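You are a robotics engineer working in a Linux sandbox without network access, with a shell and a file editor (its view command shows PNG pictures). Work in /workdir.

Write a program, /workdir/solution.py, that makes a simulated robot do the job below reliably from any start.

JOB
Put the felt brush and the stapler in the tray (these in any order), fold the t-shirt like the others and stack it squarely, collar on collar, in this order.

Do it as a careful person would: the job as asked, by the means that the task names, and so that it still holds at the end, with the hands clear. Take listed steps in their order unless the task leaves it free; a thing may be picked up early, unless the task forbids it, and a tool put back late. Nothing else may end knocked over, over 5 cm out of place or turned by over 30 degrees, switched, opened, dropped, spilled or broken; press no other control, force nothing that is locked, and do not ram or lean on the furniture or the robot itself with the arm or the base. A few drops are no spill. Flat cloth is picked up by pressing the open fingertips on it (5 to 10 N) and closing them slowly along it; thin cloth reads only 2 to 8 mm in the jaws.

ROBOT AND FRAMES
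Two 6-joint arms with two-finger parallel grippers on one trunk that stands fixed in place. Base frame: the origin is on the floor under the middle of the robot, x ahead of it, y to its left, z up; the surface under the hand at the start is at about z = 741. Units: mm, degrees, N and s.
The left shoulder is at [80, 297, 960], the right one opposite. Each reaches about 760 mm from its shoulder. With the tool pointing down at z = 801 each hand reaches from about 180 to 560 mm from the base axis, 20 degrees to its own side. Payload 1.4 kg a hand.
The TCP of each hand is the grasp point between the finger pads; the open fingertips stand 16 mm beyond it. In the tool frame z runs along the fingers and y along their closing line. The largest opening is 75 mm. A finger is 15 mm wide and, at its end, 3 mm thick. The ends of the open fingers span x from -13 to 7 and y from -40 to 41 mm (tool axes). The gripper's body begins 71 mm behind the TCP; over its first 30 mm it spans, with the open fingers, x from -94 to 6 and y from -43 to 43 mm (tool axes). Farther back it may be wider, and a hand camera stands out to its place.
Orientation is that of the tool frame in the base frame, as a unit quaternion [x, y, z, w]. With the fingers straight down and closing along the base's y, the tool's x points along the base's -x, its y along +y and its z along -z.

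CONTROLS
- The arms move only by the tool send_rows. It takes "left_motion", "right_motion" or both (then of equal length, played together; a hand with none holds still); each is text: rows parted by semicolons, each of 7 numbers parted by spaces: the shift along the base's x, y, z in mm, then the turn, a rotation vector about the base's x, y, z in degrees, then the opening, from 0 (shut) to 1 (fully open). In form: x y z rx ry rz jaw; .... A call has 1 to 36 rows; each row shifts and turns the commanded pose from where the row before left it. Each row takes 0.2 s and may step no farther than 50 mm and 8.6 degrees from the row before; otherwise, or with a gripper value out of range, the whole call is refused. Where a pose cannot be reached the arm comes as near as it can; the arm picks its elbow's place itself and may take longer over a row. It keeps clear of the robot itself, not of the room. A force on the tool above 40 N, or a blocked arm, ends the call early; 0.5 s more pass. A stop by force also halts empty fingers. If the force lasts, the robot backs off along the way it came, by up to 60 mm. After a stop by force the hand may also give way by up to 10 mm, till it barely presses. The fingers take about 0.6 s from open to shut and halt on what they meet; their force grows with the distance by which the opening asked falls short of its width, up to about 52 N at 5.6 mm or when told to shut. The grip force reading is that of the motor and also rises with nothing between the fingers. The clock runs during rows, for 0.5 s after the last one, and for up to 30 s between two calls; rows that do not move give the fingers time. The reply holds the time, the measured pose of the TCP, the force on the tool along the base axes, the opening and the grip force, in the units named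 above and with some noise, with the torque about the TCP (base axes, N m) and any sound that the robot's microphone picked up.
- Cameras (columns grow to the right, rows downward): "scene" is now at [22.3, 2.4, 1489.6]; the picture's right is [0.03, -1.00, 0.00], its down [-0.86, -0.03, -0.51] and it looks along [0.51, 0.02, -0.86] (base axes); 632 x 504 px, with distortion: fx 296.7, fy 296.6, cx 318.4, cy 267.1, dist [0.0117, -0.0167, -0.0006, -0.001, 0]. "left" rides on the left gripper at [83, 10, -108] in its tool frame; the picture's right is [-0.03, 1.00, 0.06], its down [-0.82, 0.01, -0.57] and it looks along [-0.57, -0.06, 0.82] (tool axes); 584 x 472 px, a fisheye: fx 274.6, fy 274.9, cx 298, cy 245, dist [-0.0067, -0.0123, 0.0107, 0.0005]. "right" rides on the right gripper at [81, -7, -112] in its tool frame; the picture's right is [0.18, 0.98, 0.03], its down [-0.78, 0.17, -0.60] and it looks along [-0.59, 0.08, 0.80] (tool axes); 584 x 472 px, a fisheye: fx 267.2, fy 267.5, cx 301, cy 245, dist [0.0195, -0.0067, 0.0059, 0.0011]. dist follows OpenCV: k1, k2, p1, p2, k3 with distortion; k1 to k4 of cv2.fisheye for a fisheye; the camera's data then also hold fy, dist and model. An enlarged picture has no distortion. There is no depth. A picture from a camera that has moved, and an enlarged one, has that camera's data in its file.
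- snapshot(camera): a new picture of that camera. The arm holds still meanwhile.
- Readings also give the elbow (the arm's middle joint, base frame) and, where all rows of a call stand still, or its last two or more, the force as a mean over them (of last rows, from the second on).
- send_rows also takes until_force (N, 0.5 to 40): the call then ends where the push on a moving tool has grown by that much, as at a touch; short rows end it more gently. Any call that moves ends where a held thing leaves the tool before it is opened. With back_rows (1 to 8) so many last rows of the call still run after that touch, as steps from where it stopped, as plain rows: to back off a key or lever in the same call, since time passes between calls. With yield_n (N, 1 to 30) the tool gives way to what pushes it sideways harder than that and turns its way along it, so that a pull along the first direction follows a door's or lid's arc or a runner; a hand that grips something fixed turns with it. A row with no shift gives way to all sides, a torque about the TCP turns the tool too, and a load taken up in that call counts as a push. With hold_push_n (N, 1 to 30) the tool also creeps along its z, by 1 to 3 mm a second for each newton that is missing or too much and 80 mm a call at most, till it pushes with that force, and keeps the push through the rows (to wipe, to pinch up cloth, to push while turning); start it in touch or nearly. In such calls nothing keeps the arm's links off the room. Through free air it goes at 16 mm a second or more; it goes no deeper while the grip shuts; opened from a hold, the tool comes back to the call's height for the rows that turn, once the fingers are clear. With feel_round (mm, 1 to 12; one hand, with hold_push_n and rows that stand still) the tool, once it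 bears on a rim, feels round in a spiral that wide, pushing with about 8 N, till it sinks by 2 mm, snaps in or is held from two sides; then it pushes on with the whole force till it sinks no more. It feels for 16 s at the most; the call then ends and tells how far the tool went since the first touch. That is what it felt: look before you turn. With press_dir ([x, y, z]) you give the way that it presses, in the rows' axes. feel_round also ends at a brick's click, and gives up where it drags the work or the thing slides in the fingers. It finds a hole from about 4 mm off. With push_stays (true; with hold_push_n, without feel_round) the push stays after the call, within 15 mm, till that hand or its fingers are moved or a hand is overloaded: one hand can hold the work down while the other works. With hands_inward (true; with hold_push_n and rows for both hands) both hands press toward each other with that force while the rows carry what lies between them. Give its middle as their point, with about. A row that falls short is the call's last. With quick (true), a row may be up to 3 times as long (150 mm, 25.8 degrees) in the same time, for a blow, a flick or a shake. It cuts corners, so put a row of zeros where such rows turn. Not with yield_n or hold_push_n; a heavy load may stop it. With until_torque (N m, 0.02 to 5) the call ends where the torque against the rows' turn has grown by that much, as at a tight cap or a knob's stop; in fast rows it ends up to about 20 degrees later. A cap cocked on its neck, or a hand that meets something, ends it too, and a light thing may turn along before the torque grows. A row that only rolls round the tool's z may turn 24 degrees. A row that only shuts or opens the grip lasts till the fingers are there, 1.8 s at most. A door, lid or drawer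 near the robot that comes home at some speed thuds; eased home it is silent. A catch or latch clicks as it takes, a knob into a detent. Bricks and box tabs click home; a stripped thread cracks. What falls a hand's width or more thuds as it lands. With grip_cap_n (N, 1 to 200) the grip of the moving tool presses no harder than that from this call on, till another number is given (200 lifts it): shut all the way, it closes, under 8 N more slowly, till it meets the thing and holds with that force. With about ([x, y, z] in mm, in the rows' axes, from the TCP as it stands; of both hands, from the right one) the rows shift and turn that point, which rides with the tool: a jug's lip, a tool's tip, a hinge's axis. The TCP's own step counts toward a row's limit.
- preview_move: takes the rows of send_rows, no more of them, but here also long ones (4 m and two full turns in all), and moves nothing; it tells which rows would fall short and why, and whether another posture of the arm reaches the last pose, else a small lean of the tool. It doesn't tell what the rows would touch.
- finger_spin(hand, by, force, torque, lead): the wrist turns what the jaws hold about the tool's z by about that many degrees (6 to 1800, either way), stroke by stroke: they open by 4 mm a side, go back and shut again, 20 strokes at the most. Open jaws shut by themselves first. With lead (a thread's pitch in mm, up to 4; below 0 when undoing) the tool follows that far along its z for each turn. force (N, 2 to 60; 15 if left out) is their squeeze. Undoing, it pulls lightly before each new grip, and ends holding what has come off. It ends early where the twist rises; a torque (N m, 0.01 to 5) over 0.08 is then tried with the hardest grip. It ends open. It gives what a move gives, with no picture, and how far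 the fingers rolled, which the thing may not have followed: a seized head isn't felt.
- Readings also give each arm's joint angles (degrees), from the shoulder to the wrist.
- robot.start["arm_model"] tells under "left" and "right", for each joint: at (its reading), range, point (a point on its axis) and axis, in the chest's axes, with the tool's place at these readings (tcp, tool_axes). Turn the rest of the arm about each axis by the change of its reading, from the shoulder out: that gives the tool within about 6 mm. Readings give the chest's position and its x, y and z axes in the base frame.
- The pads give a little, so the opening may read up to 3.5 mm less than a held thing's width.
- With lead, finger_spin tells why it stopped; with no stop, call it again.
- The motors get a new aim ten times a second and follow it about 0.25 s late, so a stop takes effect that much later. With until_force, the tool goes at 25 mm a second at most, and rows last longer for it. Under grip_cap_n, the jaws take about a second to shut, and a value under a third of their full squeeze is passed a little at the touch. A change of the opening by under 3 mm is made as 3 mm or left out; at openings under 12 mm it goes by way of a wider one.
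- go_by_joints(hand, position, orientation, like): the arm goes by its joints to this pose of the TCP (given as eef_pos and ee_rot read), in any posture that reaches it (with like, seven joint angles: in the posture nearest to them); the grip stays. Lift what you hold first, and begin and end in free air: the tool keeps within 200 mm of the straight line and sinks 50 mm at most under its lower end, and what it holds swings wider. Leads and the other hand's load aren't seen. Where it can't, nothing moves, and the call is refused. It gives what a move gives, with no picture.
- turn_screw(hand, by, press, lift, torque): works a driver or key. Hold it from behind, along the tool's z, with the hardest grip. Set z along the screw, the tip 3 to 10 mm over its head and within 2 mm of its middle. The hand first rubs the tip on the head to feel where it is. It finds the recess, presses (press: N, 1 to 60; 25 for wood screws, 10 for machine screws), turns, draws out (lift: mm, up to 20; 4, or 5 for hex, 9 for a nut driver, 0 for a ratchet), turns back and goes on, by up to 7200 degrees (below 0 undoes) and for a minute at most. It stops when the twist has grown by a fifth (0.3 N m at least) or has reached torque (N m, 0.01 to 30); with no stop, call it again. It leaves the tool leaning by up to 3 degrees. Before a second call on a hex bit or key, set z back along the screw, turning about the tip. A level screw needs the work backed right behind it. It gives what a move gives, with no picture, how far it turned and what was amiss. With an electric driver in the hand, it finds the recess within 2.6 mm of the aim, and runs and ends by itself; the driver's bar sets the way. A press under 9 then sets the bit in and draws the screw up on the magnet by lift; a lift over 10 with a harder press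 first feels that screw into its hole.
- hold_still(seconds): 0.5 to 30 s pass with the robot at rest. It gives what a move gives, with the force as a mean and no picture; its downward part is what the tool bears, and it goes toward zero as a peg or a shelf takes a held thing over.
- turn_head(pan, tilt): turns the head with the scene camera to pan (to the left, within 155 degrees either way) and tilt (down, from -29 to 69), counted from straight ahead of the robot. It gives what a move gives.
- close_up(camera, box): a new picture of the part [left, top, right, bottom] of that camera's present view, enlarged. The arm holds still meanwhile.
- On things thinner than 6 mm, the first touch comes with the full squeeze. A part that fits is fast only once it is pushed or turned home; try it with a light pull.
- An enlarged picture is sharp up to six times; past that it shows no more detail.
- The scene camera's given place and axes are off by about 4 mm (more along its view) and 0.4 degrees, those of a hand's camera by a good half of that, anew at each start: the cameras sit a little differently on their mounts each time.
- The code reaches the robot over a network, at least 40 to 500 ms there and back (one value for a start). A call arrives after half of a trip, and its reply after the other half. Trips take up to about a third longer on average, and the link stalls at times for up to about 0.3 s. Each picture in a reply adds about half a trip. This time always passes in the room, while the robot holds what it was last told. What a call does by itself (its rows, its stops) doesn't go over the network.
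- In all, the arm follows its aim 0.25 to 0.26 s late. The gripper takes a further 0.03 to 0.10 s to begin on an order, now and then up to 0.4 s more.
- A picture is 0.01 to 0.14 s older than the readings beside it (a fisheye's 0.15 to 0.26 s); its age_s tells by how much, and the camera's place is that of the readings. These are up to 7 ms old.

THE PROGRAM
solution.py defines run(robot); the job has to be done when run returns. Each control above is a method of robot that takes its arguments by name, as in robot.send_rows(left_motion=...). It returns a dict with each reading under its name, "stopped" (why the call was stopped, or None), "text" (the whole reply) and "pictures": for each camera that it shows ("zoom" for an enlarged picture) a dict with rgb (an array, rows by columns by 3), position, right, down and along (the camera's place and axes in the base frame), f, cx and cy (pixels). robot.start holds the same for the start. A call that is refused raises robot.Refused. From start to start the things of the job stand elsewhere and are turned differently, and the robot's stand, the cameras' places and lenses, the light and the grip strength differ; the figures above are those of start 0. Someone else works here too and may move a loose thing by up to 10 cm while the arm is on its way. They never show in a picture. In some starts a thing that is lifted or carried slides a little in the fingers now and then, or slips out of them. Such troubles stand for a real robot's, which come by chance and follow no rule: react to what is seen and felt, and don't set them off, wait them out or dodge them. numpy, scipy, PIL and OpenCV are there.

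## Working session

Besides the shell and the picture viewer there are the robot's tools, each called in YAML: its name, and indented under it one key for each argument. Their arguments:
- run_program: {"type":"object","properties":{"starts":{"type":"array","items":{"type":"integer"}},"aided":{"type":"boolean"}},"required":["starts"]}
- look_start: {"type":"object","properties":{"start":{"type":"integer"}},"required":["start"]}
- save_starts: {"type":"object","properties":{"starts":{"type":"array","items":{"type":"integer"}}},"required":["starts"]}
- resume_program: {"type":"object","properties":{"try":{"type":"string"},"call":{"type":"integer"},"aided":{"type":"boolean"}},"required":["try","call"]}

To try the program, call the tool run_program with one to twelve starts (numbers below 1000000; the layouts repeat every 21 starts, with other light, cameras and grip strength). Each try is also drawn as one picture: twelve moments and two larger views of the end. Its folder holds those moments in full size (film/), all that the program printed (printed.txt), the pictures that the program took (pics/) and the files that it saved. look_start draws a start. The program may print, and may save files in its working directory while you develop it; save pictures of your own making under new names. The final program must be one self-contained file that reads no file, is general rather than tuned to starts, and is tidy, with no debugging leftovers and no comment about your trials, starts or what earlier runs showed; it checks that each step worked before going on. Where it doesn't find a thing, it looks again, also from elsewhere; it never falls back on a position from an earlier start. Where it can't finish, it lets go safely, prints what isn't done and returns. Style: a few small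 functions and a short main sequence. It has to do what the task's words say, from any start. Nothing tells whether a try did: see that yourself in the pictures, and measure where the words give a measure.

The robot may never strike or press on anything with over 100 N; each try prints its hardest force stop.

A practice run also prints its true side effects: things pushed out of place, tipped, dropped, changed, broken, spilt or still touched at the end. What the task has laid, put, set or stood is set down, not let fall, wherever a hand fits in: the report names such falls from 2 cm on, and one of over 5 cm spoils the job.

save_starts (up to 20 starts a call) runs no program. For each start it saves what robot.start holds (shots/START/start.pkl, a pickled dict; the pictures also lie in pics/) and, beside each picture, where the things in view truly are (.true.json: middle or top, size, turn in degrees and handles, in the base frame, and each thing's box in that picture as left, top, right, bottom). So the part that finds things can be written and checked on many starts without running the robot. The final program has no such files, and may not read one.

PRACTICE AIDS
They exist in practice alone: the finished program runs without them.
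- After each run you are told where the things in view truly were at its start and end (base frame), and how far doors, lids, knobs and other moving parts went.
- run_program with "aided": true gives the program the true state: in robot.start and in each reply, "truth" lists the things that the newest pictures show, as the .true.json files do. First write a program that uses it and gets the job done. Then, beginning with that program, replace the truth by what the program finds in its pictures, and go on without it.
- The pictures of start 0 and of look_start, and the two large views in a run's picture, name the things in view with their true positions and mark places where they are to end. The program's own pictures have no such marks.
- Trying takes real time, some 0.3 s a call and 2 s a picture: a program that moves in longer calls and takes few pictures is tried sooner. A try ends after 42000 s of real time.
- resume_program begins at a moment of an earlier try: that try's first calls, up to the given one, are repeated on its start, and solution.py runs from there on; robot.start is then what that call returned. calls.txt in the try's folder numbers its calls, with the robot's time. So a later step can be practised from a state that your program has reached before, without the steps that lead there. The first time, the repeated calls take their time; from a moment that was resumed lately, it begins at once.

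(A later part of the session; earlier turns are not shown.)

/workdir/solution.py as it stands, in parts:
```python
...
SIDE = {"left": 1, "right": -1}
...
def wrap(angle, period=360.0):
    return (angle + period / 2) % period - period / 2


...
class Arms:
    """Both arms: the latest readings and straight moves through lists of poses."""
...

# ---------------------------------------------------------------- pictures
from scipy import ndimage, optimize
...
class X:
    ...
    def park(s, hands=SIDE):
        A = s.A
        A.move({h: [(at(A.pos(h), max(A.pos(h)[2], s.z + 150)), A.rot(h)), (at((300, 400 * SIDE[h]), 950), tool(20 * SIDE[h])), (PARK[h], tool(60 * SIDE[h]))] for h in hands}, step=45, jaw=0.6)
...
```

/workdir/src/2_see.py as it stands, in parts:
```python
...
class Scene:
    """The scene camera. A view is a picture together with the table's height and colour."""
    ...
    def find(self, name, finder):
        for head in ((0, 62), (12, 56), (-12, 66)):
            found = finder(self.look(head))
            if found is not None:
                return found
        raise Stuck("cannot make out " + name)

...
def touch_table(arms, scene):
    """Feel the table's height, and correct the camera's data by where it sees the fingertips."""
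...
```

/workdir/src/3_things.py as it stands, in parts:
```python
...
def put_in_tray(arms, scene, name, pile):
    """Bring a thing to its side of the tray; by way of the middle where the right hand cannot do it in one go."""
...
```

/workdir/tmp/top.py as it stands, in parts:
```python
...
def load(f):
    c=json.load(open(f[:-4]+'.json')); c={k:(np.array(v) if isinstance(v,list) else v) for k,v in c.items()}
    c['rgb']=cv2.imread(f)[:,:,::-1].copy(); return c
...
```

```bash
cd /workdir && cat dev/dbg.py dev/fake.py tmp/t_plan.py tmp/lay.py; python3 tmp/lay.py; ls runs | tail -15; ls runs/008_start24; cat tmp/mont.py
```

```text
import time, re
import os, builtins
T0 = time.time()
REAL = '_start' in os.getcwd()
START = int(re.search(r'_start(\d+)', os.getcwd()).group(1)) if REAL else None
if REAL:
    LOG = open('log.txt', 'w')
    def print(*a, **k): builtins.print(*a, file=LOG, flush=True)
def log(A, rows, r, opt):
    s = 't%.1f r%.0f n%d %s' % (r['t'], time.time() - T0, len(next(iter(rows.values()))), ','.join(k[:5] for k in opt))
    for h in rows:
        z = A.rot(h).apply([0, 0, 1])
        s += ' | %s %s tilt%.0f F%s w%.1f g%.0f' % (h[0], np.round(A.pos(h)).astype(int), np.degrees(np.arccos(-z[2])), np.round(r[h + '_force']).astype(int), A.width(h), r[h + '_grip_force'])
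        g = getattr(A, 'goal', None)
        if g and h in g and np.linalg.norm(g[h][0] - A.pos(h)) > 6: s += ' ERR%s' % np.round(A.pos(h) - g[h][0]).astype(int)
    A.goal = None
    extra = [l for l in r['text'].split('\n') if not re.match(r'(t:|left_|right_|chest|head pan|\w+ joints allow)', l)]
    print(s, re.sub(r'stops so far: \d+|out of reach, approached as far as the arm can', '', ' '.join(extra))[:200], flush=True)
"""Kinematic stand-in for the robot: catches crashes and unreachable rows before a real try."""
import sys, pickle, json, importlib.util, numpy as np
from scipy.spatial.transform import Rotation as Rot
class Fake:
    class Refused(Exception): pass
    def __init__(s, n):
        s.start = pickle.load(open(f'/workdir/shots/{n}/start.pkl', 'rb'))
        s.start['truth'] = json.load(open(f'/workdir/shots/{n}/pics/000_scene.true.json'))['things']
        s.st = dict(s.start); s.st['text'] = ''
    def turn_head(s, **k): return dict(s.st)
    def snapshot(s, **k): return dict(s.st)
    def close_up(s, **k): return dict(s.st)
    def send_rows(s, left_motion=None, right_motion=None, **k):
        for h, m in (('left', left_motion), ('right', right_motion)):
            if not m: continue
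            R = np.array([[float(v) for v in r.split()] for r in m.split(';')])
            assert len(R) <= 36 and np.linalg.norm(R[:, :3], axis=1).max() <= 50 and np.linalg.norm(R[:, 3:6], axis=1).max() <= 8.6
            q = Rot.from_quat(s.st[h + '_ee_rot'])
            for r in R: q = Rot.from_rotvec(r[3:6], degrees=True) * q
            s.st[h + '_ee_rot'] = q.as_quat(); s.st[h + '_eef_pos'] = s.st[h + '_eef_pos'] + R[:, :3].sum(0); s.st[h + '_width'] = max(4, R[-1, 6] * 75)
        s.st['t'] += .2 * len(R) + .7
        return dict(s.st)
spec = importlib.util.spec_from_file_location('sol', '/workdir/solution.py'); sol = importlib.util.module_from_spec(spec); spec.loader.exec_module(sol)
for n in sys.argv[1:]:
    print('=====', n); sol.START = int(n); sol.run(Fake(int(n) % 21))
import sys,time,glob
sys.path.insert(0,'tmp'); from lay import layout
for f in sorted(glob.glob('src/*.py')): exec(open(f).read())
I=lambda v: np.round(v).astype(int)
def eul(r): a=r.as_euler('yxz',degrees=True); return I([a[2],wrap(180-a[0]),a[1]])
for L in range(21):
    D=layout(L); z=740
    B=lambda t,da,l,w,h: Box(np.array([*t['centre'][:2],t['yaw']+da]),l,w,z+h)
    tray=B(D['tray'],90,D['tray']['size'][1],D['tray']['size'][0],30)
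    pile=B(D['pile'],90,244,215,45) if 'pile' in D else Box(np.array([430,430,5.]),244,215,z+45)
    boxes=[Box(np.zeros(3),4000,4000,z),tray,pile]; o=[L]; t0=time.time()
    if 'g' in sys.argv[1]:
      for th in (B(D['felt brush'],0,120,39,35),B(D['stapler'],0,150,38,54),Box(np.array([370,0,0.]),150,38,z+54)):
        slot=at(placed(tray.pose,(tray.length-th.length)/2-30,0),tray.pose[2])
        routes=[("right",slot,7)]+[(h,at([370,0],-t*SIDE[h]),6) for h in ('right','left') for t in (0,20,40)]
        for k,(h,g,r) in enumerate(routes):
            p=plan_grasp(h,th,g,r,boxes)
            if p: e=eul(p[1][1]); o+=['|',k,'u',I(local(th.pose,p[1][0])[0]),'z',I(p[1][0][2]-z),'skew',I(wrap(e[0]-th.pose[2],180)),e[1:],'play',I(hand_gap(*p[1],75,[th]))]; break
        else: o+=['| NONE']
    else:
        end=np.array([400.,-200,SLANT]); end[1]+=max(local(end,tray.corners())[0].max()+22,0)/np.sin(np.radians(SLANT))
        chest=at(placed(end,62,0),SLANT); sh=drawn(placed(chest,*np.array([(-84,185),(-84,-185),(-30,-245),(165,-185),(165,185),(-30,245)]).T))
        G=folding_places((chest,sh,(-84,165))); o+=[I(pile.pose),len(G)]; ko=grown(sh,8)
        a=pile.pose
        for goals,k in ((G,ko),(pile.pose+combinations([-4,0,4],[-4,0,4],[-2,0,2]),ko&False)):
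            o.append('|')
            for b in plan_slide(a,goals,z,k) if len(goals) else []:
                c,ct=plan_pushes(a,b[None],z,k); o+=[I(b),'n%d s%d l%d c%d'%(ct[0,0]%360,ct[0,2],ct[0,4],c[0])]; a=b
    print(*o,round(time.time()-t0,1))
import json,numpy as np,glob
def layout(L):
    D={}
    for s in (L,L+21):
      for f in glob.glob(f'/workdir/shots/{s}/pics/000_*.true.json'):
        for t in json.load(open(f))['things']:
            if 'centre' not in t: continue
            k=t['name']
            if k=='folded t-shirt':
                D.setdefault('piles',[]).append(t); continue
            D.setdefault(k,t)
    if 'piles' in D: D['pile']=min(D['piles'],key=lambda t:t['centre'][0])
    return D
if __name__=='__main__':
  for L in range(21):
    D=layout(L); o=[L]
    for k,b in (('stapler',300),('felt brush',-300)):
        if k not in D: o.append('-');continue
        t=D[k]; q=np.array(t['centre'][:2])-[60,b]
        o+=[k[:2],np.int32(t['centre'][:2]),'r',int(np.linalg.norm(q)),'off',int((t['yaw']-np.degrees(np.arctan2(q[1],q[0]))+90)%180-90),t['tilt']]
    t=D['tray']; o+=['tray',np.int32(t['centre'][:2]),np.int32(t['size']),int(t['yaw']+90)]
    if 'pile' in D: o+=['pile',np.int32(D['pile']['centre'][:2]),int(D['pile']['yaw']+90)]
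    print(*o)
0 st [596 554] r 593 off 3 0 fe [ 469 -278] r 409 off 22 0 tray [ 276 -249] [135 213  30] -6 pile [331 526] 5
1 st [725 380] r 669 off -66 0 fe [ 534 -300] r 474 off -70 0 tray [ 372 -333] [151 212  28] 3 pile [382 477] 22
2 st [674 476] r 638 off -12 0 fe [ 531 -294] r 471 off 8 0 tray [ 347 -273] [149 207  28] -3 pile [333 468] 8
3 st [709 410] r 658 off -78 0 fe [ 545 -384] r 492 off 83 0 tray [ 282 -345] [146 208  27] -18 pile [426 479] -7
4 st [701 285] r 641 off 27 0 fe [ 629 -444] r 586 off 31 0 tray [ 278 -442] [139 228  27] 7 pile [416 357] 8
5 st [663 438] r 618 off 44 0 fe [ 533 -296] r 473 off -78 0 tray [ 371 -302] [135 225  29] 6 pile [369 466] 11
6 st [679 411] r 628 off -14 0 fe [ 582 -325] r 522 off 35 0 tray [ 299 -313] [147 230  26] -3 pile [405 501] -3
7 st [529 526] r 520 off 47 0 fe [ 557 -233] r 501 off 26 0 tray [ 318 -298] [155 220  30] 6 pile [327 517] 12
8 st [679 580] r 679 off 27 0 fe [ 532 -222] r 478 off 75 0 tray [ 312 -240] [135 225  28] -5 pile [354 572] -5
9 st [675 454] r 633 off -56 0 fe [ 551 -324] r 491 off 52 0 tray [ 355 -290] [147 226  29] -4 pile [398 513] 20
10 st [739 298] r 679 off 26 0 fe [ 543 -346] r 485 off -2 0 tray [ 339 -413] [150 223  30] -2 pile [414 384] 3
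11 st [730 327] r 670 off 9 0 fe [ 554 -428] r 510 off 61 0 tray [ 291 -425] [154 217  29] -4 pile [406 369] -20
12 st [668 548] r 656 off 87 0 fe [ 549 -239] r 492 off 31 0 tray [ 307 -300] [143 227  30] 17 pile [370 547] -3
13 st [687 368] r 630 off 32 0 fe [ 494 -365] r 438 off 49 0 tray [ 284 -362] [137 208  26] -5 pile [417 454] -7
14 st [782 330] r 722 off 15 0 fe [ 513 -377] r 459 off -41 0 tray [ 288 -357] [142 217  28] -14
15 st [616 319] r 556 off 1 0 fe [ 532 -401] r 482 off 34 0 tray [ 265 -404] [135 205  28] -2 pile [352 367] -8
16 st [605 424] r 558 off 34 0 fe [ 566 -353] r 508 off -1 0 tray [ 359 -362] [148 215  28] 4 pile [347 418] -20
17 st [639 417] r 590 off -19 0 fe [ 496 -263] r 437 off -79 0 tray [ 321 -313] [135 217  29] 12 pile [257 479] -2
18 st [681 455] r 640 off 53 0 fe [ 574 -305] r 514 off -12 0 tray [ 340 -326] [136 217  30] -5 pile [494 483] -15
19 st [512 428] r 469 off 85 0 fe [ 597 -272] r 537 off 89 0 tray [ 294 -349] [146 212  27] 13 pile [321 465] 0
20 st [532 402] r 482 off 64 0 fe [ 577 -383] r 523 off -40 0 tray [ 294 -423] [143 221  29] -5 pile [313 334] 7
007_start37
007_start45
007_start52
007_start73
008_start0
008_start1
008_start10
008_start13
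008_start15
008_start2
008_start24
008_start3
008_start4
008_start45
008_start6
calls.txt
film
film.png
log.txt
pics
printed.txt
solution.py
import sys
from PIL import Image, ImageDraw
def mont(out,files,cols,w=632):
    ims=[Image.open(f).convert('RGB') for f in files]
    h=max(int(i.height*w/i.width) for i in ims)
    W=Image.new('RGB',(w*cols,h*((len(ims)+cols-1)//cols)))
    for k,i in enumerate(ims):
        i=i.resize((w,int(i.height*w/i.width)),Image.LANCZOS)
        ImageDraw.Draw(i).text((3,3),files[k][-44:],fill=(255,255,0))
        W.paste(i,(w*(k%cols),h*(k//cols)))
    W.save(out)
if __name__=='__main__':
    mont(sys.argv[1],sys.argv[4:],int(sys.argv[2]),int(sys.argv[3]))
```

View /workdir/start0/pics/000_scene.png

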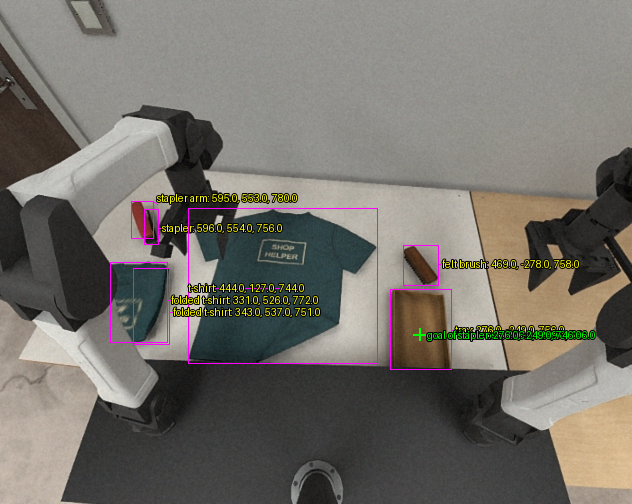

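```bash
cd /workdir && cat > dev/wrap.py <<'EOF'


# ================================================================ development wrapper
import time, re, os, builtins, traceback, pickle
T0 = time.time()
START = int(re.search(r'_start(\d+)', os.getcwd()).group(1)) if '_start' in os.getcwd() else -1
LOG = open('log.txt', 'w')
def print(*a, **k): builtins.print(*a, file=LOG, flush=True)
def short(v):
    if isinstance(v, Rot):
        a = v.as_euler('yxz', degrees=True); return 'R(%.0f,%.0f,%.0f)' % (a[2], wrap(180 - a[0]), a[1])
    if isinstance(v, np.ndarray):
        return '<%s>' % 'x'.join(map(str, v.shape)) if v.size > 12 else '[' + ' '.join('%.1f' % x if abs(x) < 100 else '%.0f' % x for x in v.ravel()) + ']'
    if isinstance(v, dict): return 'cam' if 'rgb' in v else '{' + ', '.join('%s:%s' % (k[0], short(x)) for k, x in v.items()) + '}'
    if isinstance(v, (list, tuple)): return '(' + ', '.join(short(x) for x in v) + ')'
    if isinstance(v, float): return '%.1f' % v
    if isinstance(v, (str, int, bool, np.bool_, type(None))): return str(v)
    return '.'
class Proxy:
    def __init__(s, r): s.r, s.start, s.Refused, s.n, s.pic, s.seen = r, r.start, r.Refused, 0, 0, {}
    def __getattr__(s, name):
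        def call(**k):
            s.n += 1
            r = getattr(s.r, name)(**k)
            o = '  #%d t%.1f r%.0f %s' % (s.n, r.get('t', -1), time.time() - T0, name[:5])
            for h in SIDE:
                if h + '_motion' in k:
                    q = Rot.from_quat(r[h + '_ee_rot'])
                    o += ' | %s n%d %s %s F%s w%.1f' % (h[0], k[h + '_motion'].count(';') + 1, short(r[h + '_eef_pos'] + q.apply([0, 0, 16])), short(q), np.round(r[h + '_force']).astype(int), r[h + '_width'])
            if name in ('snapshot', 'close_up'):
                o += ' ' + k['camera']
                for c in r['pictures'].values(): pickle.dump(dict(c, truth=r.get('truth')), open('cam%03d.pkl' % s.n, 'wb'))
                for t in r.get('truth') or []:
                    if 'centre' in t and t['name'] in ('stapler', 'felt brush', 'tray', 'folded t-shirt', 't-shirt'):
                        key = t['name'] + ('%d' % (t['centre'][2] // 1) if 'folded' in t['name'] else '')
                        d = '%s y%.0f%s' % (short(np.array(t['centre'], float)), wrap(t.get('yaw', 0) + (90 if t['name'][0] == 't' or 'fold' in t['name'] else 0)), ' TILT%d' % t['tilt'] if t.get('tilt', 0) > 4 else '')
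                        if s.seen.get(key) != d: o += ' [T %s %s]' % (t['name'][:6], d)
                        s.seen[key] = d
            elif name != 'turn_head':
                extra = [l for l in r['text'].split('\n') if not re.match(r'(t:|left_|right_|chest|head pan|\w+ joints allow)', l)]
                o += ' ' + re.sub(r'stops so far: \d+|out of reach, approached as far as the arm can', '', ' '.join(extra))[:220]
            print(o)
            r = dict(r); r.pop('truth', None)
            return r
        return call
def traced(name):
    f = globals()[name]
    def g(*a, **k):
        t = time.process_time()
        slow = any(isinstance(x, Arms) for x in a)
        if slow: print('>', name, short([x for x in a if short(x) != '.']))
        r = f(*a, **k)
        print('<' if slow else '=', name, short(r), 'cpu%.1f' % (time.process_time() - t))
        return r
    globals()[name] = g
for _n in 'find_tray find_shirt find_pile find_print find_fingertips fit_brush fit_stapler touch_table plan_grasp still_there carry_thing put_in_tray plan_slide push_pile slide_pile pinch fold_in_half find_half fold_onto_pile'.split() + globals().get('MORE', []):
    if _n in globals(): traced(_n)
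_run = globals().get('stage', run)
def run(robot):
    try: _run(Proxy(robot))
    except Exception: print(traceback.format_exc()); builtins.print('EXC', traceback.format_exc().strip().split('\n')[-1])
EOF
cat > dev/s_things.py <<'EOF'


def stage(robot):
    arms, scene = Arms(robot), Scene(robot)
    arms.park()
    touch_table(arms, scene)
    print('z', scene.z, 'error', short(scene.error))
    pile = scene.find("the tray, the shirt and its pile", find_layout)[2]
    put_in_tray(arms, scene, "the brush", pile)
    put_in_tray(arms, scene, "the stapler", pile)
EOF
cat > build.sh <<'EOF'
#!/bin/bash
# build.sh [stage]  (no argument: final; "all": whole job with logging)
cd /workdir
if [ -z "$1" ]; then cat src/*.py > solution.py
elif [ "$1" = all ]; then cat src/*.py dev/wrap.py > solution.py
else cat src/*.py dev/s_$1.py dev/wrap.py > solution.py; fi
python3 -m py_compile solution.py && wc -l solution.py
EOF
chmod +x build.sh; ./build.sh things; python3 - <<'EOF'
import json
print(json.load(open('/workdir/shots/3/pics/000_scene.true.json')))
EOF
```

```text
827 solution.py
{'time_s': 0.0, 'things': [{'name': 'felt brush', 'centre': [545.0, -384.0, 766.0], 'size': [126.0, 40.0, 36.0], 'yaw': 74.0, 'tilt': 0, 'foot_top_z': [748.0, 784.0], 'box': [423, 170, 474, 196]}, {'name': 'tray', 'top': [282.0, -345.0, 753.0], 'size': [131.0, 195.0], 'yaw': 72.0}, {'name': 'stapler', 'centre': [709.0, 410.0, 763.0], 'size': [142.0, 36.0, 30.0], 'yaw': -69.0, 'tilt': 0, 'foot_top_z': [748.0, 779.0], 'box': [120, 140, 173, 164]}, {'name': 't-shirt', 'centre': [456.0, 47.0, 750.0], 'corners': [[217.0, 256.0, 750.0], [179.0, -107.0, 751.0], [553.0, -240.0, 751.0], [612.0, 306.0, 751.0]], 'top_z': 755.0, 'own_corners': [[217.0, 256.0, 750.0], [179.0, -107.0, 751.0], [553.0, -240.0, 751.0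], [612.0, 306.0, 751.0]], 'lies_open': 1.0, 'neck': [679.0, 23.0, 750.0], 'box': [177, 149, 393, 333]}, {'name': 'folded t-shirt', 'centre': [426.0, 479.0, 779.0], 'size': [215.0, 244.0, 21.0], 'yaw': -97.0, 'tilt': 0, 'foot_top_z': [769.0, 790.0], 'box': [37, 196, 147, 287]}, {'name': 'tray', 'centre': [282.0, -345.0, 761.0], 'size': [146.0, 208.0, 27.0], 'yaw': -108.0, 'tilt': 0, 'foot_top_z': [748.0, 775.0], 'box': [418, 232, 495, 326]}, {'name': 'folded t-shirt', 'centre': [435.0, 480.0, 758.0], 'size': [215.0, 244.0, 21.0], 'yaw': -100.0, 'tilt': 0, 'foot_top_z': [747.0, 770.0], 'box': [75, 207, 150, 288]}]}
```

run_program:
  starts: [0,1,3,8]
  aided: true

```text
start 0: the program ran to its end; ended at 105 s after 58 calls; force stops 0; side effects: none; picture: runs/009_start0/film.png
truly, at the start (base frame, mm): felt brush middle [469.0, -278.0, 758.0], turned 26.0 degrees; tray top [276.0, -249.0, 746.0], turned 84.0 degrees; stapler middle [596.0, 554.0, 756.0], turned -151.0 degrees; t-shirt middle [444.0, 127.0, 744.0], its own corners (two of the hem, then the upper outer ends) [[192.0, 322.0, 743.0], [333.0, 53.0, 763.0], [549.0, -156.0, 743.0], [585.0, 391.0, 743.0]], the middle of its top edge [663.0, 110.0, 743.0], 98% lying open; tray middle [276.0, -249.0, 756.0], turned -96.0 degrees; folded t-shirt middle [331.0, 526.0, 772.0], turned -85.0 degrees; folded t-shirt middle [343.0, 537.0, 751.0], turned -88.0 degrees; stapler arm middle [595.0, 553.0, 780.0], turned to -0.0 degrees (shut 0.0, open 9.0)
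truly, at the end (base frame, mm): felt brush middle [291.0, -271.0, 764.0], turned -8.0 degrees; tray top [276.0, -249.0, 746.0], turned 84.0 degrees; stapler middle [270.0, -219.0, 762.0], turned 174.0 degrees; t-shirt middle [444.0, 127.0, 744.0], its own corners (two of the hem, then the upper outer ends) [[192.0, 322.0, 743.0], [333.0, 53.0, 763.0], [549.0, -156.0, 743.0], [585.0, 391.0, 743.0]], the middle of its top edge [663.0, 110.0, 743.0], 98% lying open; folded t-shirt middle [331.0, 526.0, 772.0], turned -85.0 degrees; folded t-shirt middle [343.0, 537.0, 751.0], turned -88.0 degrees; tray middle [276.0, -249.0, 756.0], turned -96.0 degrees; stapler arm middle [269.0, -219.0, 786.0], turned to -0.0 degrees (shut 0.0, open 9.0)
truly, parts that move: stapler arm turns from 0 (shut) to 9 (open) degrees: -0 at the start, -0 to -0 on the way, -0 at the end

start 1: the program ran to its end; ended at 105 s after 56 calls; force stops 0; side effects: none; picture: runs/009_start1/film.png
truly, at the start (base frame, mm): felt brush middle [534.0, -300.0, 761.0], turned -70.0 degrees; tray top [372.0, -333.0, 749.0], turned 93.0 degrees; stapler middle [725.0, 380.0, 761.0], turned -60.0 degrees; t-shirt middle [488.0, 68.0, 747.0], its own corners (two of the hem, then the upper outer ends) [[213.0, 228.0, 746.0], [245.0, -136.0, 747.0], [638.0, -194.0, 747.0], [590.0, 353.0, 747.0]], the middle of its top edge [711.0, 88.0, 746.0], 100% lying open; folded t-shirt middle [382.0, 477.0, 775.0], turned -68.0 degrees; folded t-shirt middle [391.0, 490.0, 755.0], turned -70.0 degrees; tray middle [372.0, -333.0, 758.0], turned -87.0 degrees
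truly, at the end (base frame, mm): felt brush middle [401.0, -361.0, 766.0], turned 2.0 degrees; tray top [372.0, -332.0, 749.0], turned 93.0 degrees; stapler middle [355.0, -299.0, 766.0], turned 1.0 degrees; t-shirt middle [488.0, 69.0, 747.0], its own corners (two of the hem, then the upper outer ends) [[215.0, 228.0, 746.0], [245.0, -134.0, 747.0], [638.0, -194.0, 747.0], [589.0, 352.0, 747.0]], the middle of its top edge [711.0, 88.0, 746.0], 100% lying open; folded t-shirt middle [382.0, 477.0, 775.0], turned -68.0 degrees; folded t-shirt middle [391.0, 490.0, 755.0], turned -70.0 degrees; stapler arm middle [356.0, -299.0, 793.0], turned to -0.0 degrees (shut 0.0, open 9.0); tray middle [372.0, -332.0, 758.0], turned -87.0 degrees
truly, parts that move: stapler arm turns from 0 (shut) to 9 (open) degrees: -0 at the start, -0 to -0 on the way, -0 at the end

start 3: the program ran to its end; ended at 134 s after 67 calls; force stops 0; side effects: none; picture: runs/009_start3/film.png
truly, at the start (base frame, mm): felt brush middle [545.0, -384.0, 766.0], turned 74.0 degrees; tray top [282.0, -345.0, 753.0], turned 72.0 degrees; stapler middle [709.0, 410.0, 763.0], turned -69.0 degrees; t-shirt middle [456.0, 47.0, 750.0], its own corners (two of the hem, then the upper outer ends) [[217.0, 256.0, 750.0], [179.0, -107.0, 751.0], [553.0, -240.0, 751.0], [612.0, 306.0, 751.0]], the middle of its top edge [679.0, 23.0, 750.0], 100% lying open; folded t-shirt middle [426.0, 479.0, 779.0], turned -97.0 degrees; tray middle [282.0, -345.0, 761.0], turned -108.0 degrees; folded t-shirt middle [435.0, 480.0, 758.0], turned -100.0 degrees
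truly, at the end (base frame, mm): felt brush middle [293.0, -372.0, 771.0], turned 164.0 degrees; tray top [282.0, -346.0, 753.0], turned 72.0 degrees; stapler middle [289.0, -311.0, 768.0], turned -17.0 degrees; t-shirt middle [457.0, 46.0, 750.0], its own corners (two of the hem, then the upper outer ends) [[218.0, 254.0, 750.0], [180.0, -108.0, 750.0], [552.0, -239.0, 750.0], [612.0, 306.0, 750.0]], the middle of its top edge [679.0, 23.0, 750.0], 100% lying open; tray middle [282.0, -346.0, 761.0], turned -108.0 degrees; stapler arm middle [290.0, -311.0, 792.0], turned to -0.0 degrees (shut 0.0, open 9.0); folded t-shirt middle [426.0, 479.0, 779.0], turned -97.0 degrees; folded t-shirt middle [435.0, 480.0, 758.0], turned -100.0 degrees
truly, parts that move: stapler arm turns from 0 (shut) to 9 (open) degrees: -0 at the start, -0 to -0 on the way, -0 at the end

start 8: the program ran to its end; ended at 118 s after 59 calls; force stops 0; side effects: none; picture: runs/009_start8/film.png
truly, at the start (base frame, mm): felt brush middle [532.0, -222.0, 750.0], turned 85.0 degrees; tray top [312.0, -240.0, 737.0], turned 85.0 degrees; stapler middle [679.0, 580.0, 748.0], turned -128.0 degrees; t-shirt middle [464.0, 131.0, 735.0], its own corners (two of the hem, then the upper outer ends) [[222.0, 335.0, 734.0], [193.0, -29.0, 735.0], [574.0, -146.0, 734.0], [568.0, 284.0, 761.0]], the middle of its top edge [686.0, 119.0, 734.0], 100% lying open; tray middle [312.0, -240.0, 746.0], turned -95.0 degrees; folded t-shirt middle [354.0, 572.0, 763.0], turned -95.0 degrees; folded t-shirt middle [363.0, 572.0, 742.0], turned -98.0 degrees
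truly, at the end (base frame, mm): felt brush middle [339.0, -265.0, 755.0], turned -175.0 degrees; tray top [312.0, -240.0, 737.0], turned 85.0 degrees; stapler middle [306.0, -206.0, 753.0], turned 177.0 degrees; t-shirt middle [465.0, 127.0, 735.0], its own corners (two of the hem, then the upper outer ends) [[223.0, 331.0, 734.0], [194.0, -33.0, 736.0], [574.0, -152.0, 734.0], [566.0, 284.0, 764.0]], the middle of its top edge [686.0, 116.0, 734.0], 100% lying open; folded t-shirt middle [354.0, 572.0, 763.0], turned -95.0 degrees; folded t-shirt middle [363.0, 572.0, 742.0], turned -98.0 degrees; tray middle [312.0, -240.0, 746.0], turned -95.0 degrees; stapler arm middle [304.0, -206.0, 779.0], turned to -0.0 degrees (shut 0.0, open 9.0)
truly, parts that move: stapler arm turns from 0 (shut) to 9 (open) degrees: -0 at the start, -0 to -0 on the way, -0 at the end
```

```bash
cd /workdir; cut -c1-260 runs/009_start3/log.txt
```

```text
  #1 t3.4 r2 send_ | l n13 [170 557 947] R(60,0,0) F[-1 -5 -2] w45.1 | r n13 [169 -558 947] R(-60,0,-0) F[ 0  2 -1] w45.1 
> touch_table ()
  #2 t4.5 r3 turn_
  #3 t-1.0 r4 snaps scene [T felt b [545 -384 766] y74] [T staple [709 410 763] y-69] [T t-shir [456 47.0 750] y90] [T tray [282 -345 761] y-18] [T folded [426 479 779] y-7] [T folded [435 480 758] y-10]
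= find_tray ([286 -351 -17.4], 205.8, 144.9, 771.0) cpu0.1
= find_shirt [201 68.5 -6.2] cpu0.2
= find_pile [427 471 -7.8] cpu0.1
  #4 t9.4 r8 send_ | l n16 [291 319 758] R(-0,0,-22) F[0 0 2] w0.0 
  #5 t10.6 r8 send_ | l n3 [291 319 752] R(0,-0,-22) F[ 0 -1  2] w0.0 
  #6 t11.8 r10 send_ | l n3 [292 318 749] R(-0,0,-22) F[-1  0  3] w0.0 
  #7 t12.9 r10 send_ | l n3 [292 318 749] R(-0,0,-22) F[-2  0  5] w0.0 
  #8 t-1.0 r11 close scene
= find_fingertips [352 245] cpu0.0
  #9 t14.2 r12 send_ | l n3 [290 317 813] R(0,-0,-22) F[-2 -2  0] w0.0 
  #10 t17.8 r14 send_ | l n15 [170 567 943] R(60,0,0) F[0 0 0] w45.4 
  #11 t22.0 r17 send_ | r n16 [382 -209 760] R(1,0,22) F[1 0 1] w0.0 
  #12 t23.2 r18 send_ | r n3 [382 -209 752] R(0,0,22) F[0 0 2] w0.0 
  #13 t24.4 r19 send_ | r n3 [383 -209 751] R(1,0,22) F[ 0 -1  5] w0.0 
  #14 t-1.0 r20 close scene
= find_fingertips [317 250] cpu0.0
  #15 t25.7 r21 send_ | r n3 [382 -209 810] R(0,-1,22) F[ 0 -1 -1] w0.0 
  #16 t29.3 r23 send_ | r n15 [168 -566 948] R(-60,0,0) F[-1  4 -3] w44.8 
< touch_table None cpu0.6
z 748.2106008918124 error [-1.8 0.1 0.9 0.0 0.3 0.1]
  #17 t-1.0 r24 snaps scene
= find_tray ([285 -341 -17.1], 202.6, 142.6, 778.2) cpu0.0
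= find_shirt [194 73.2 -6.0] cpu0.2
= find_pile [421 473 -7.5] cpu0.1
> put_in_tray (the brush, ([421 473 -7.5], 244.0, 215.0, 793.2))
  #18 t-1.0 r25 snaps scene
= find_tray ([285 -341 -17.1], 203.7, 142.6, 778.2) cpu0.0
  #19 t-1.0 r26 close scene
= fit_brush ([546 -381 73.9], 117.2, 39, 783.2) cpu0.0
= plan_grasp (right, ([546 -381 754], R(-106,0,0)), ([289 -374 761], R(-17,0,0))) cpu0.7
> carry_thing (([546 -381 73.9], 117.2, 39, 783.2), right, ([546 -381 754], R(-106,0,0)), ([289 -374 761], R(-17,0,0)))
  #20 t35.7 r30 send_ | r n21 [548 -382 826] R(-106,0,0) F[ 4 -1  0] w74.8 
> still_there (right, ([546 -381 73.9], 117.2, 39, 783.2))
  #21 t-1.0 r31 snaps right
< still_there True cpu0.1
  #22 t37.6 r33 send_ | r n6 [545 -380 755] R(-106,0,0) F[-8  2  1] w74.8 
  #23 t39.0 r34 send_ | r n2 [545 -381 753] R(-106,0,-0) F[2 0 0] w39.2 
  #24 t40.3 r35 send_ | r n3 [541 -379 791] R(-106,0,-1) F[-9  2  0] w39.2 
  #25 t44.1 r40 send_ | r n16 [293 -379 803] R(-17,-1,0) F[2 0 2] w39.2 
  #26 t45.6 r42 send_ | r n5 [289 -371 765] R(-17,0,1) F[-1 -2  2] w39.2 
  #27 t46.8 r43 send_ | r n2 [289 -371 764] R(-17,1,0) F[ 0 -1  0] w49.1 
  #28 t48.0 r44 send_ | r n3 [284 -370 840] R(-17,-0,0) F[-4  2 -1] w49.1 
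< carry_thing True cpu0.1
  #29 t50.6 r45 send_ | r n10 [171 -558 949] R(-60,1,-0) F[ 0  2 -1] w45.1 
  #30 t-1.0 r46 snaps scene [T felt b [293 -372 771] y164]
= find_tray ([285 -341 -17.0], 202.9, 142.6, 778.2) cpu0.1
< put_in_tray None cpu1.1
> put_in_tray (the stapler, ([421 473 -7.5], 244.0, 215.0, 793.2))
  #31 t-1.0 r47 snaps scene
= find_tray ([285 -341 -17.1], 202.4, 142.7, 778.2) cpu0.1
  #32 t-1.0 r48 close scene
= fit_stapler ([706 400 113], 134.3, 38, 802.2) cpu0.2
= plan_grasp None cpu0.7
= plan_grasp None cpu0.5
= plan_grasp None cpu0.5
= plan_grasp None cpu0.6
= plan_grasp (left, ([718 390 781], R(-51,55,16)), ([379 -6.0 787], R(-0,55,0))) cpu0.6
> carry_thing (([706 400 113], 134.3, 38, 802.2), left, ([718 390 781], R(-51,55,16)), ([379 -6.0 787], R(-0,55,0)))
  #33 t60.0 r57 send_ | l n25 [703 404 841] R(-51,55,16) F[1 0 1] w75.1 
> still_there (left, ([706 400 113], 134.3, 38, 802.2))
  #34 t-1.0 r58 snaps left
< still_there False cpu0.1
< carry_thing False cpu0.1
  #35 t65.8 r62 send_ | l n25 [155 572 934] R(61,0,-0) F[ 0 -1  0] w45.1 
  #36 t-1.0 r63 snaps scene
= find_tray ([285 -341 -17.2], 202.6, 142.6, 778.2) cpu0.0
  #37 t-1.0 r63 close scene
= fit_stapler ([706 400 113], 134.3, 38, 802.2) cpu0.2
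= plan_grasp None cpu0.6
= plan_grasp None cpu0.6
= plan_grasp None cpu0.6
= plan_grasp None cpu0.5
= plan_grasp (left, ([718 390 781], R(-51,55,16)), ([397 -2.0 787], R(-0,55,0))) cpu0.6
> carry_thing (([706 400 113], 134.3, 38, 802.2), left, ([718 390 781], R(-51,55,16)), ([397 -2.0 787], R(-0,55,0)))
  #38 t75.2 r72 send_ | l n25 [702 407 842] R(-51,55,16) F[-12  -5   1] w75.1 
  #39 t76.9 r74 send_ | l n5 [718 388 783] R(-51,55,16) F[-13  -3   2] w75.1 
  #40 t78.5 r75 send_ | l n2 [728 388 802] R(-51,57,19) F[-1 -1  2] w0.0 
  #41 t79.9 r76 send_ | l n2 [721 387 786] R(-51,56,17) F[0 0 0] w47.5 
  #42 t81.0 r77 send_ | l n3 [697 403 838] R(-51,55,16) F[-1  0 -1] w47.5 
< carry_thing False cpu0.0
  #43 t86.6 r81 send_ | l n25 [156 574 938] R(60,-0,0) F[ 0 -1 -2] w44.6 
  #44 t-1.0 r82 snaps scene [T staple [705 407 763] y-54]
= find_tray ([285 -341 -17.1], 203.7, 142.6, 778.2) cpu0.1
  #45 t-1.0 r82 close scene
= fit_stapler ([704 397 127], 136.4, 38, 802.2) cpu0.2
= plan_grasp None cpu0.6
= plan_grasp None cpu0.6
= plan_grasp None cpu0.6
= plan_grasp None cpu0.6
= plan_grasp (left, ([716 390 780], R(-37,50,8)), ([402 -62.0 786], R(-0,50,0))) cpu0.6
> carry_thing (([704 397 127], 136.4, 38, 802.2), left, ([716 390 780], R(-37,50,8)), ([402 -62.0 786], R(-0,50,0)))
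  #46 t95.5 r91 send_ | l n23 [698 397 846] R(-37,50,8) F[-9 -3  1] w74.5 
  #47 t97.1 r92 send_ | l n5 [715 390 779] R(-37,50,8) F[-8 -2  1] w74.5 
  #48 t98.7 r94 send_ | l n2 [718 392 783] R(-37,51,9) F[1 1 2] w33.8 
  #49 t99.9 r95 send_ | l n3 [703 390 797] R(-37,48,6) F[-10  -3  -2] w33.8 
  #50 t105.0 r101 send_ | l n22 [410 -49.0 839] R(-1,51,4) F[-2  5 -1] w33.8 
  #51 t106.8 r110 send_ | l n6 [405 -61.7 795] R(1,51,1) F[0 2 0] w33.8 
  #52 t108.0 r118 send_ | l n2 [407 -65.5 795] R(1,51,-0) F[-1  1  1] w47.8 
  #53 t109.1 r119 send_ | l n3 [379 -67.6 853] R(1,51,-0) F[ 0  3 -3] w47.8 
< carry_thing True cpu0.1
  #54 t114.3 r122 send_ | l n23 [159 559 942] R(60,0,-0) F[ 0 -3 -1] w44.8 
  #55 t-1.0 r123 snaps scene [T staple [386 -77.0 766] y5] [T t-shir [456 46.0 750] y90]
= find_tray ([285 -341 -17.1], 203.5, 142.7, 778.2) cpu0.1
  #56 t-1.0 r124 close scene
= fit_stapler ([399 -76.9 -174], 132.9, 38, 802.2) cpu0.2
= plan_grasp (right, ([399 -76.9 773], R(6,0,0)), ([298 -318 780], R(-17,0,0))) cpu0.6
> carry_thing (([399 -76.9 -174], 132.9, 38, 802.2), right, ([399 -76.9 773], R(6,0,0)), ([298 -318 780], R(-17,0,0)))
  #57 t119.7 r128 send_ | r n17 [401 -76.7 842] R(6,0,0) F[0 0 2] w75.1 
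> still_there (right, ([399 -76.9 -174], 132.9, 38, 802.2))
  #58 t-1.0 r129 snaps right
< still_there True cpu0.1
  #59 t121.4 r130 send_ | r n5 [397 -77.6 772] R(6,0,0) F[-6 -6  1] w75.1 
  #60 t123.3 r137 send_ | r n2 [397 -78.3 771] R(5,-0,-0) F[-1  0  0] w32.7 
  #61 t124.5 r142 send_ | r n3 [395 -79.2 806] R(6,-1,-0) F[-2 -2 -3] w32.7 
  #62 t127.3 r146 send_ | r n11 [300 -316 822] R(-17,1,-0) F[ 5 -1 -3] w32.7 
  #63 t128.9 r149 send_ | r n5 [299 -320 782] R(-17,1,-0) F[ 0  0 -1] w32.7 
  #64 t130.1 r150 send_ | r n2 [297 -320 783] R(-17,0,0) F[-2  0  0] w47.8 
  #65 t131.3 r151 send_ | r n3 [296 -319 858] R(-17,-0,-0) F[ 2  1 -2] w47.8 
< carry_thing True cpu0.1
  #66 t133.9 r152 send_ | r n10 [171 -560 949] R(-60,1,-0) F[-2  5 -2] w44.8 
  #67 t-1.0 r153 snaps scene [T staple [289 -311 768] y-17] [T t-shir [457 46.0 750] y90] [T tray [282 -346 761] y-18]
= find_tray ([285 -341 -17.1], 202.6, 142.5, 778.2) cpu0.1
< put_in_tray None cpu11.3
```

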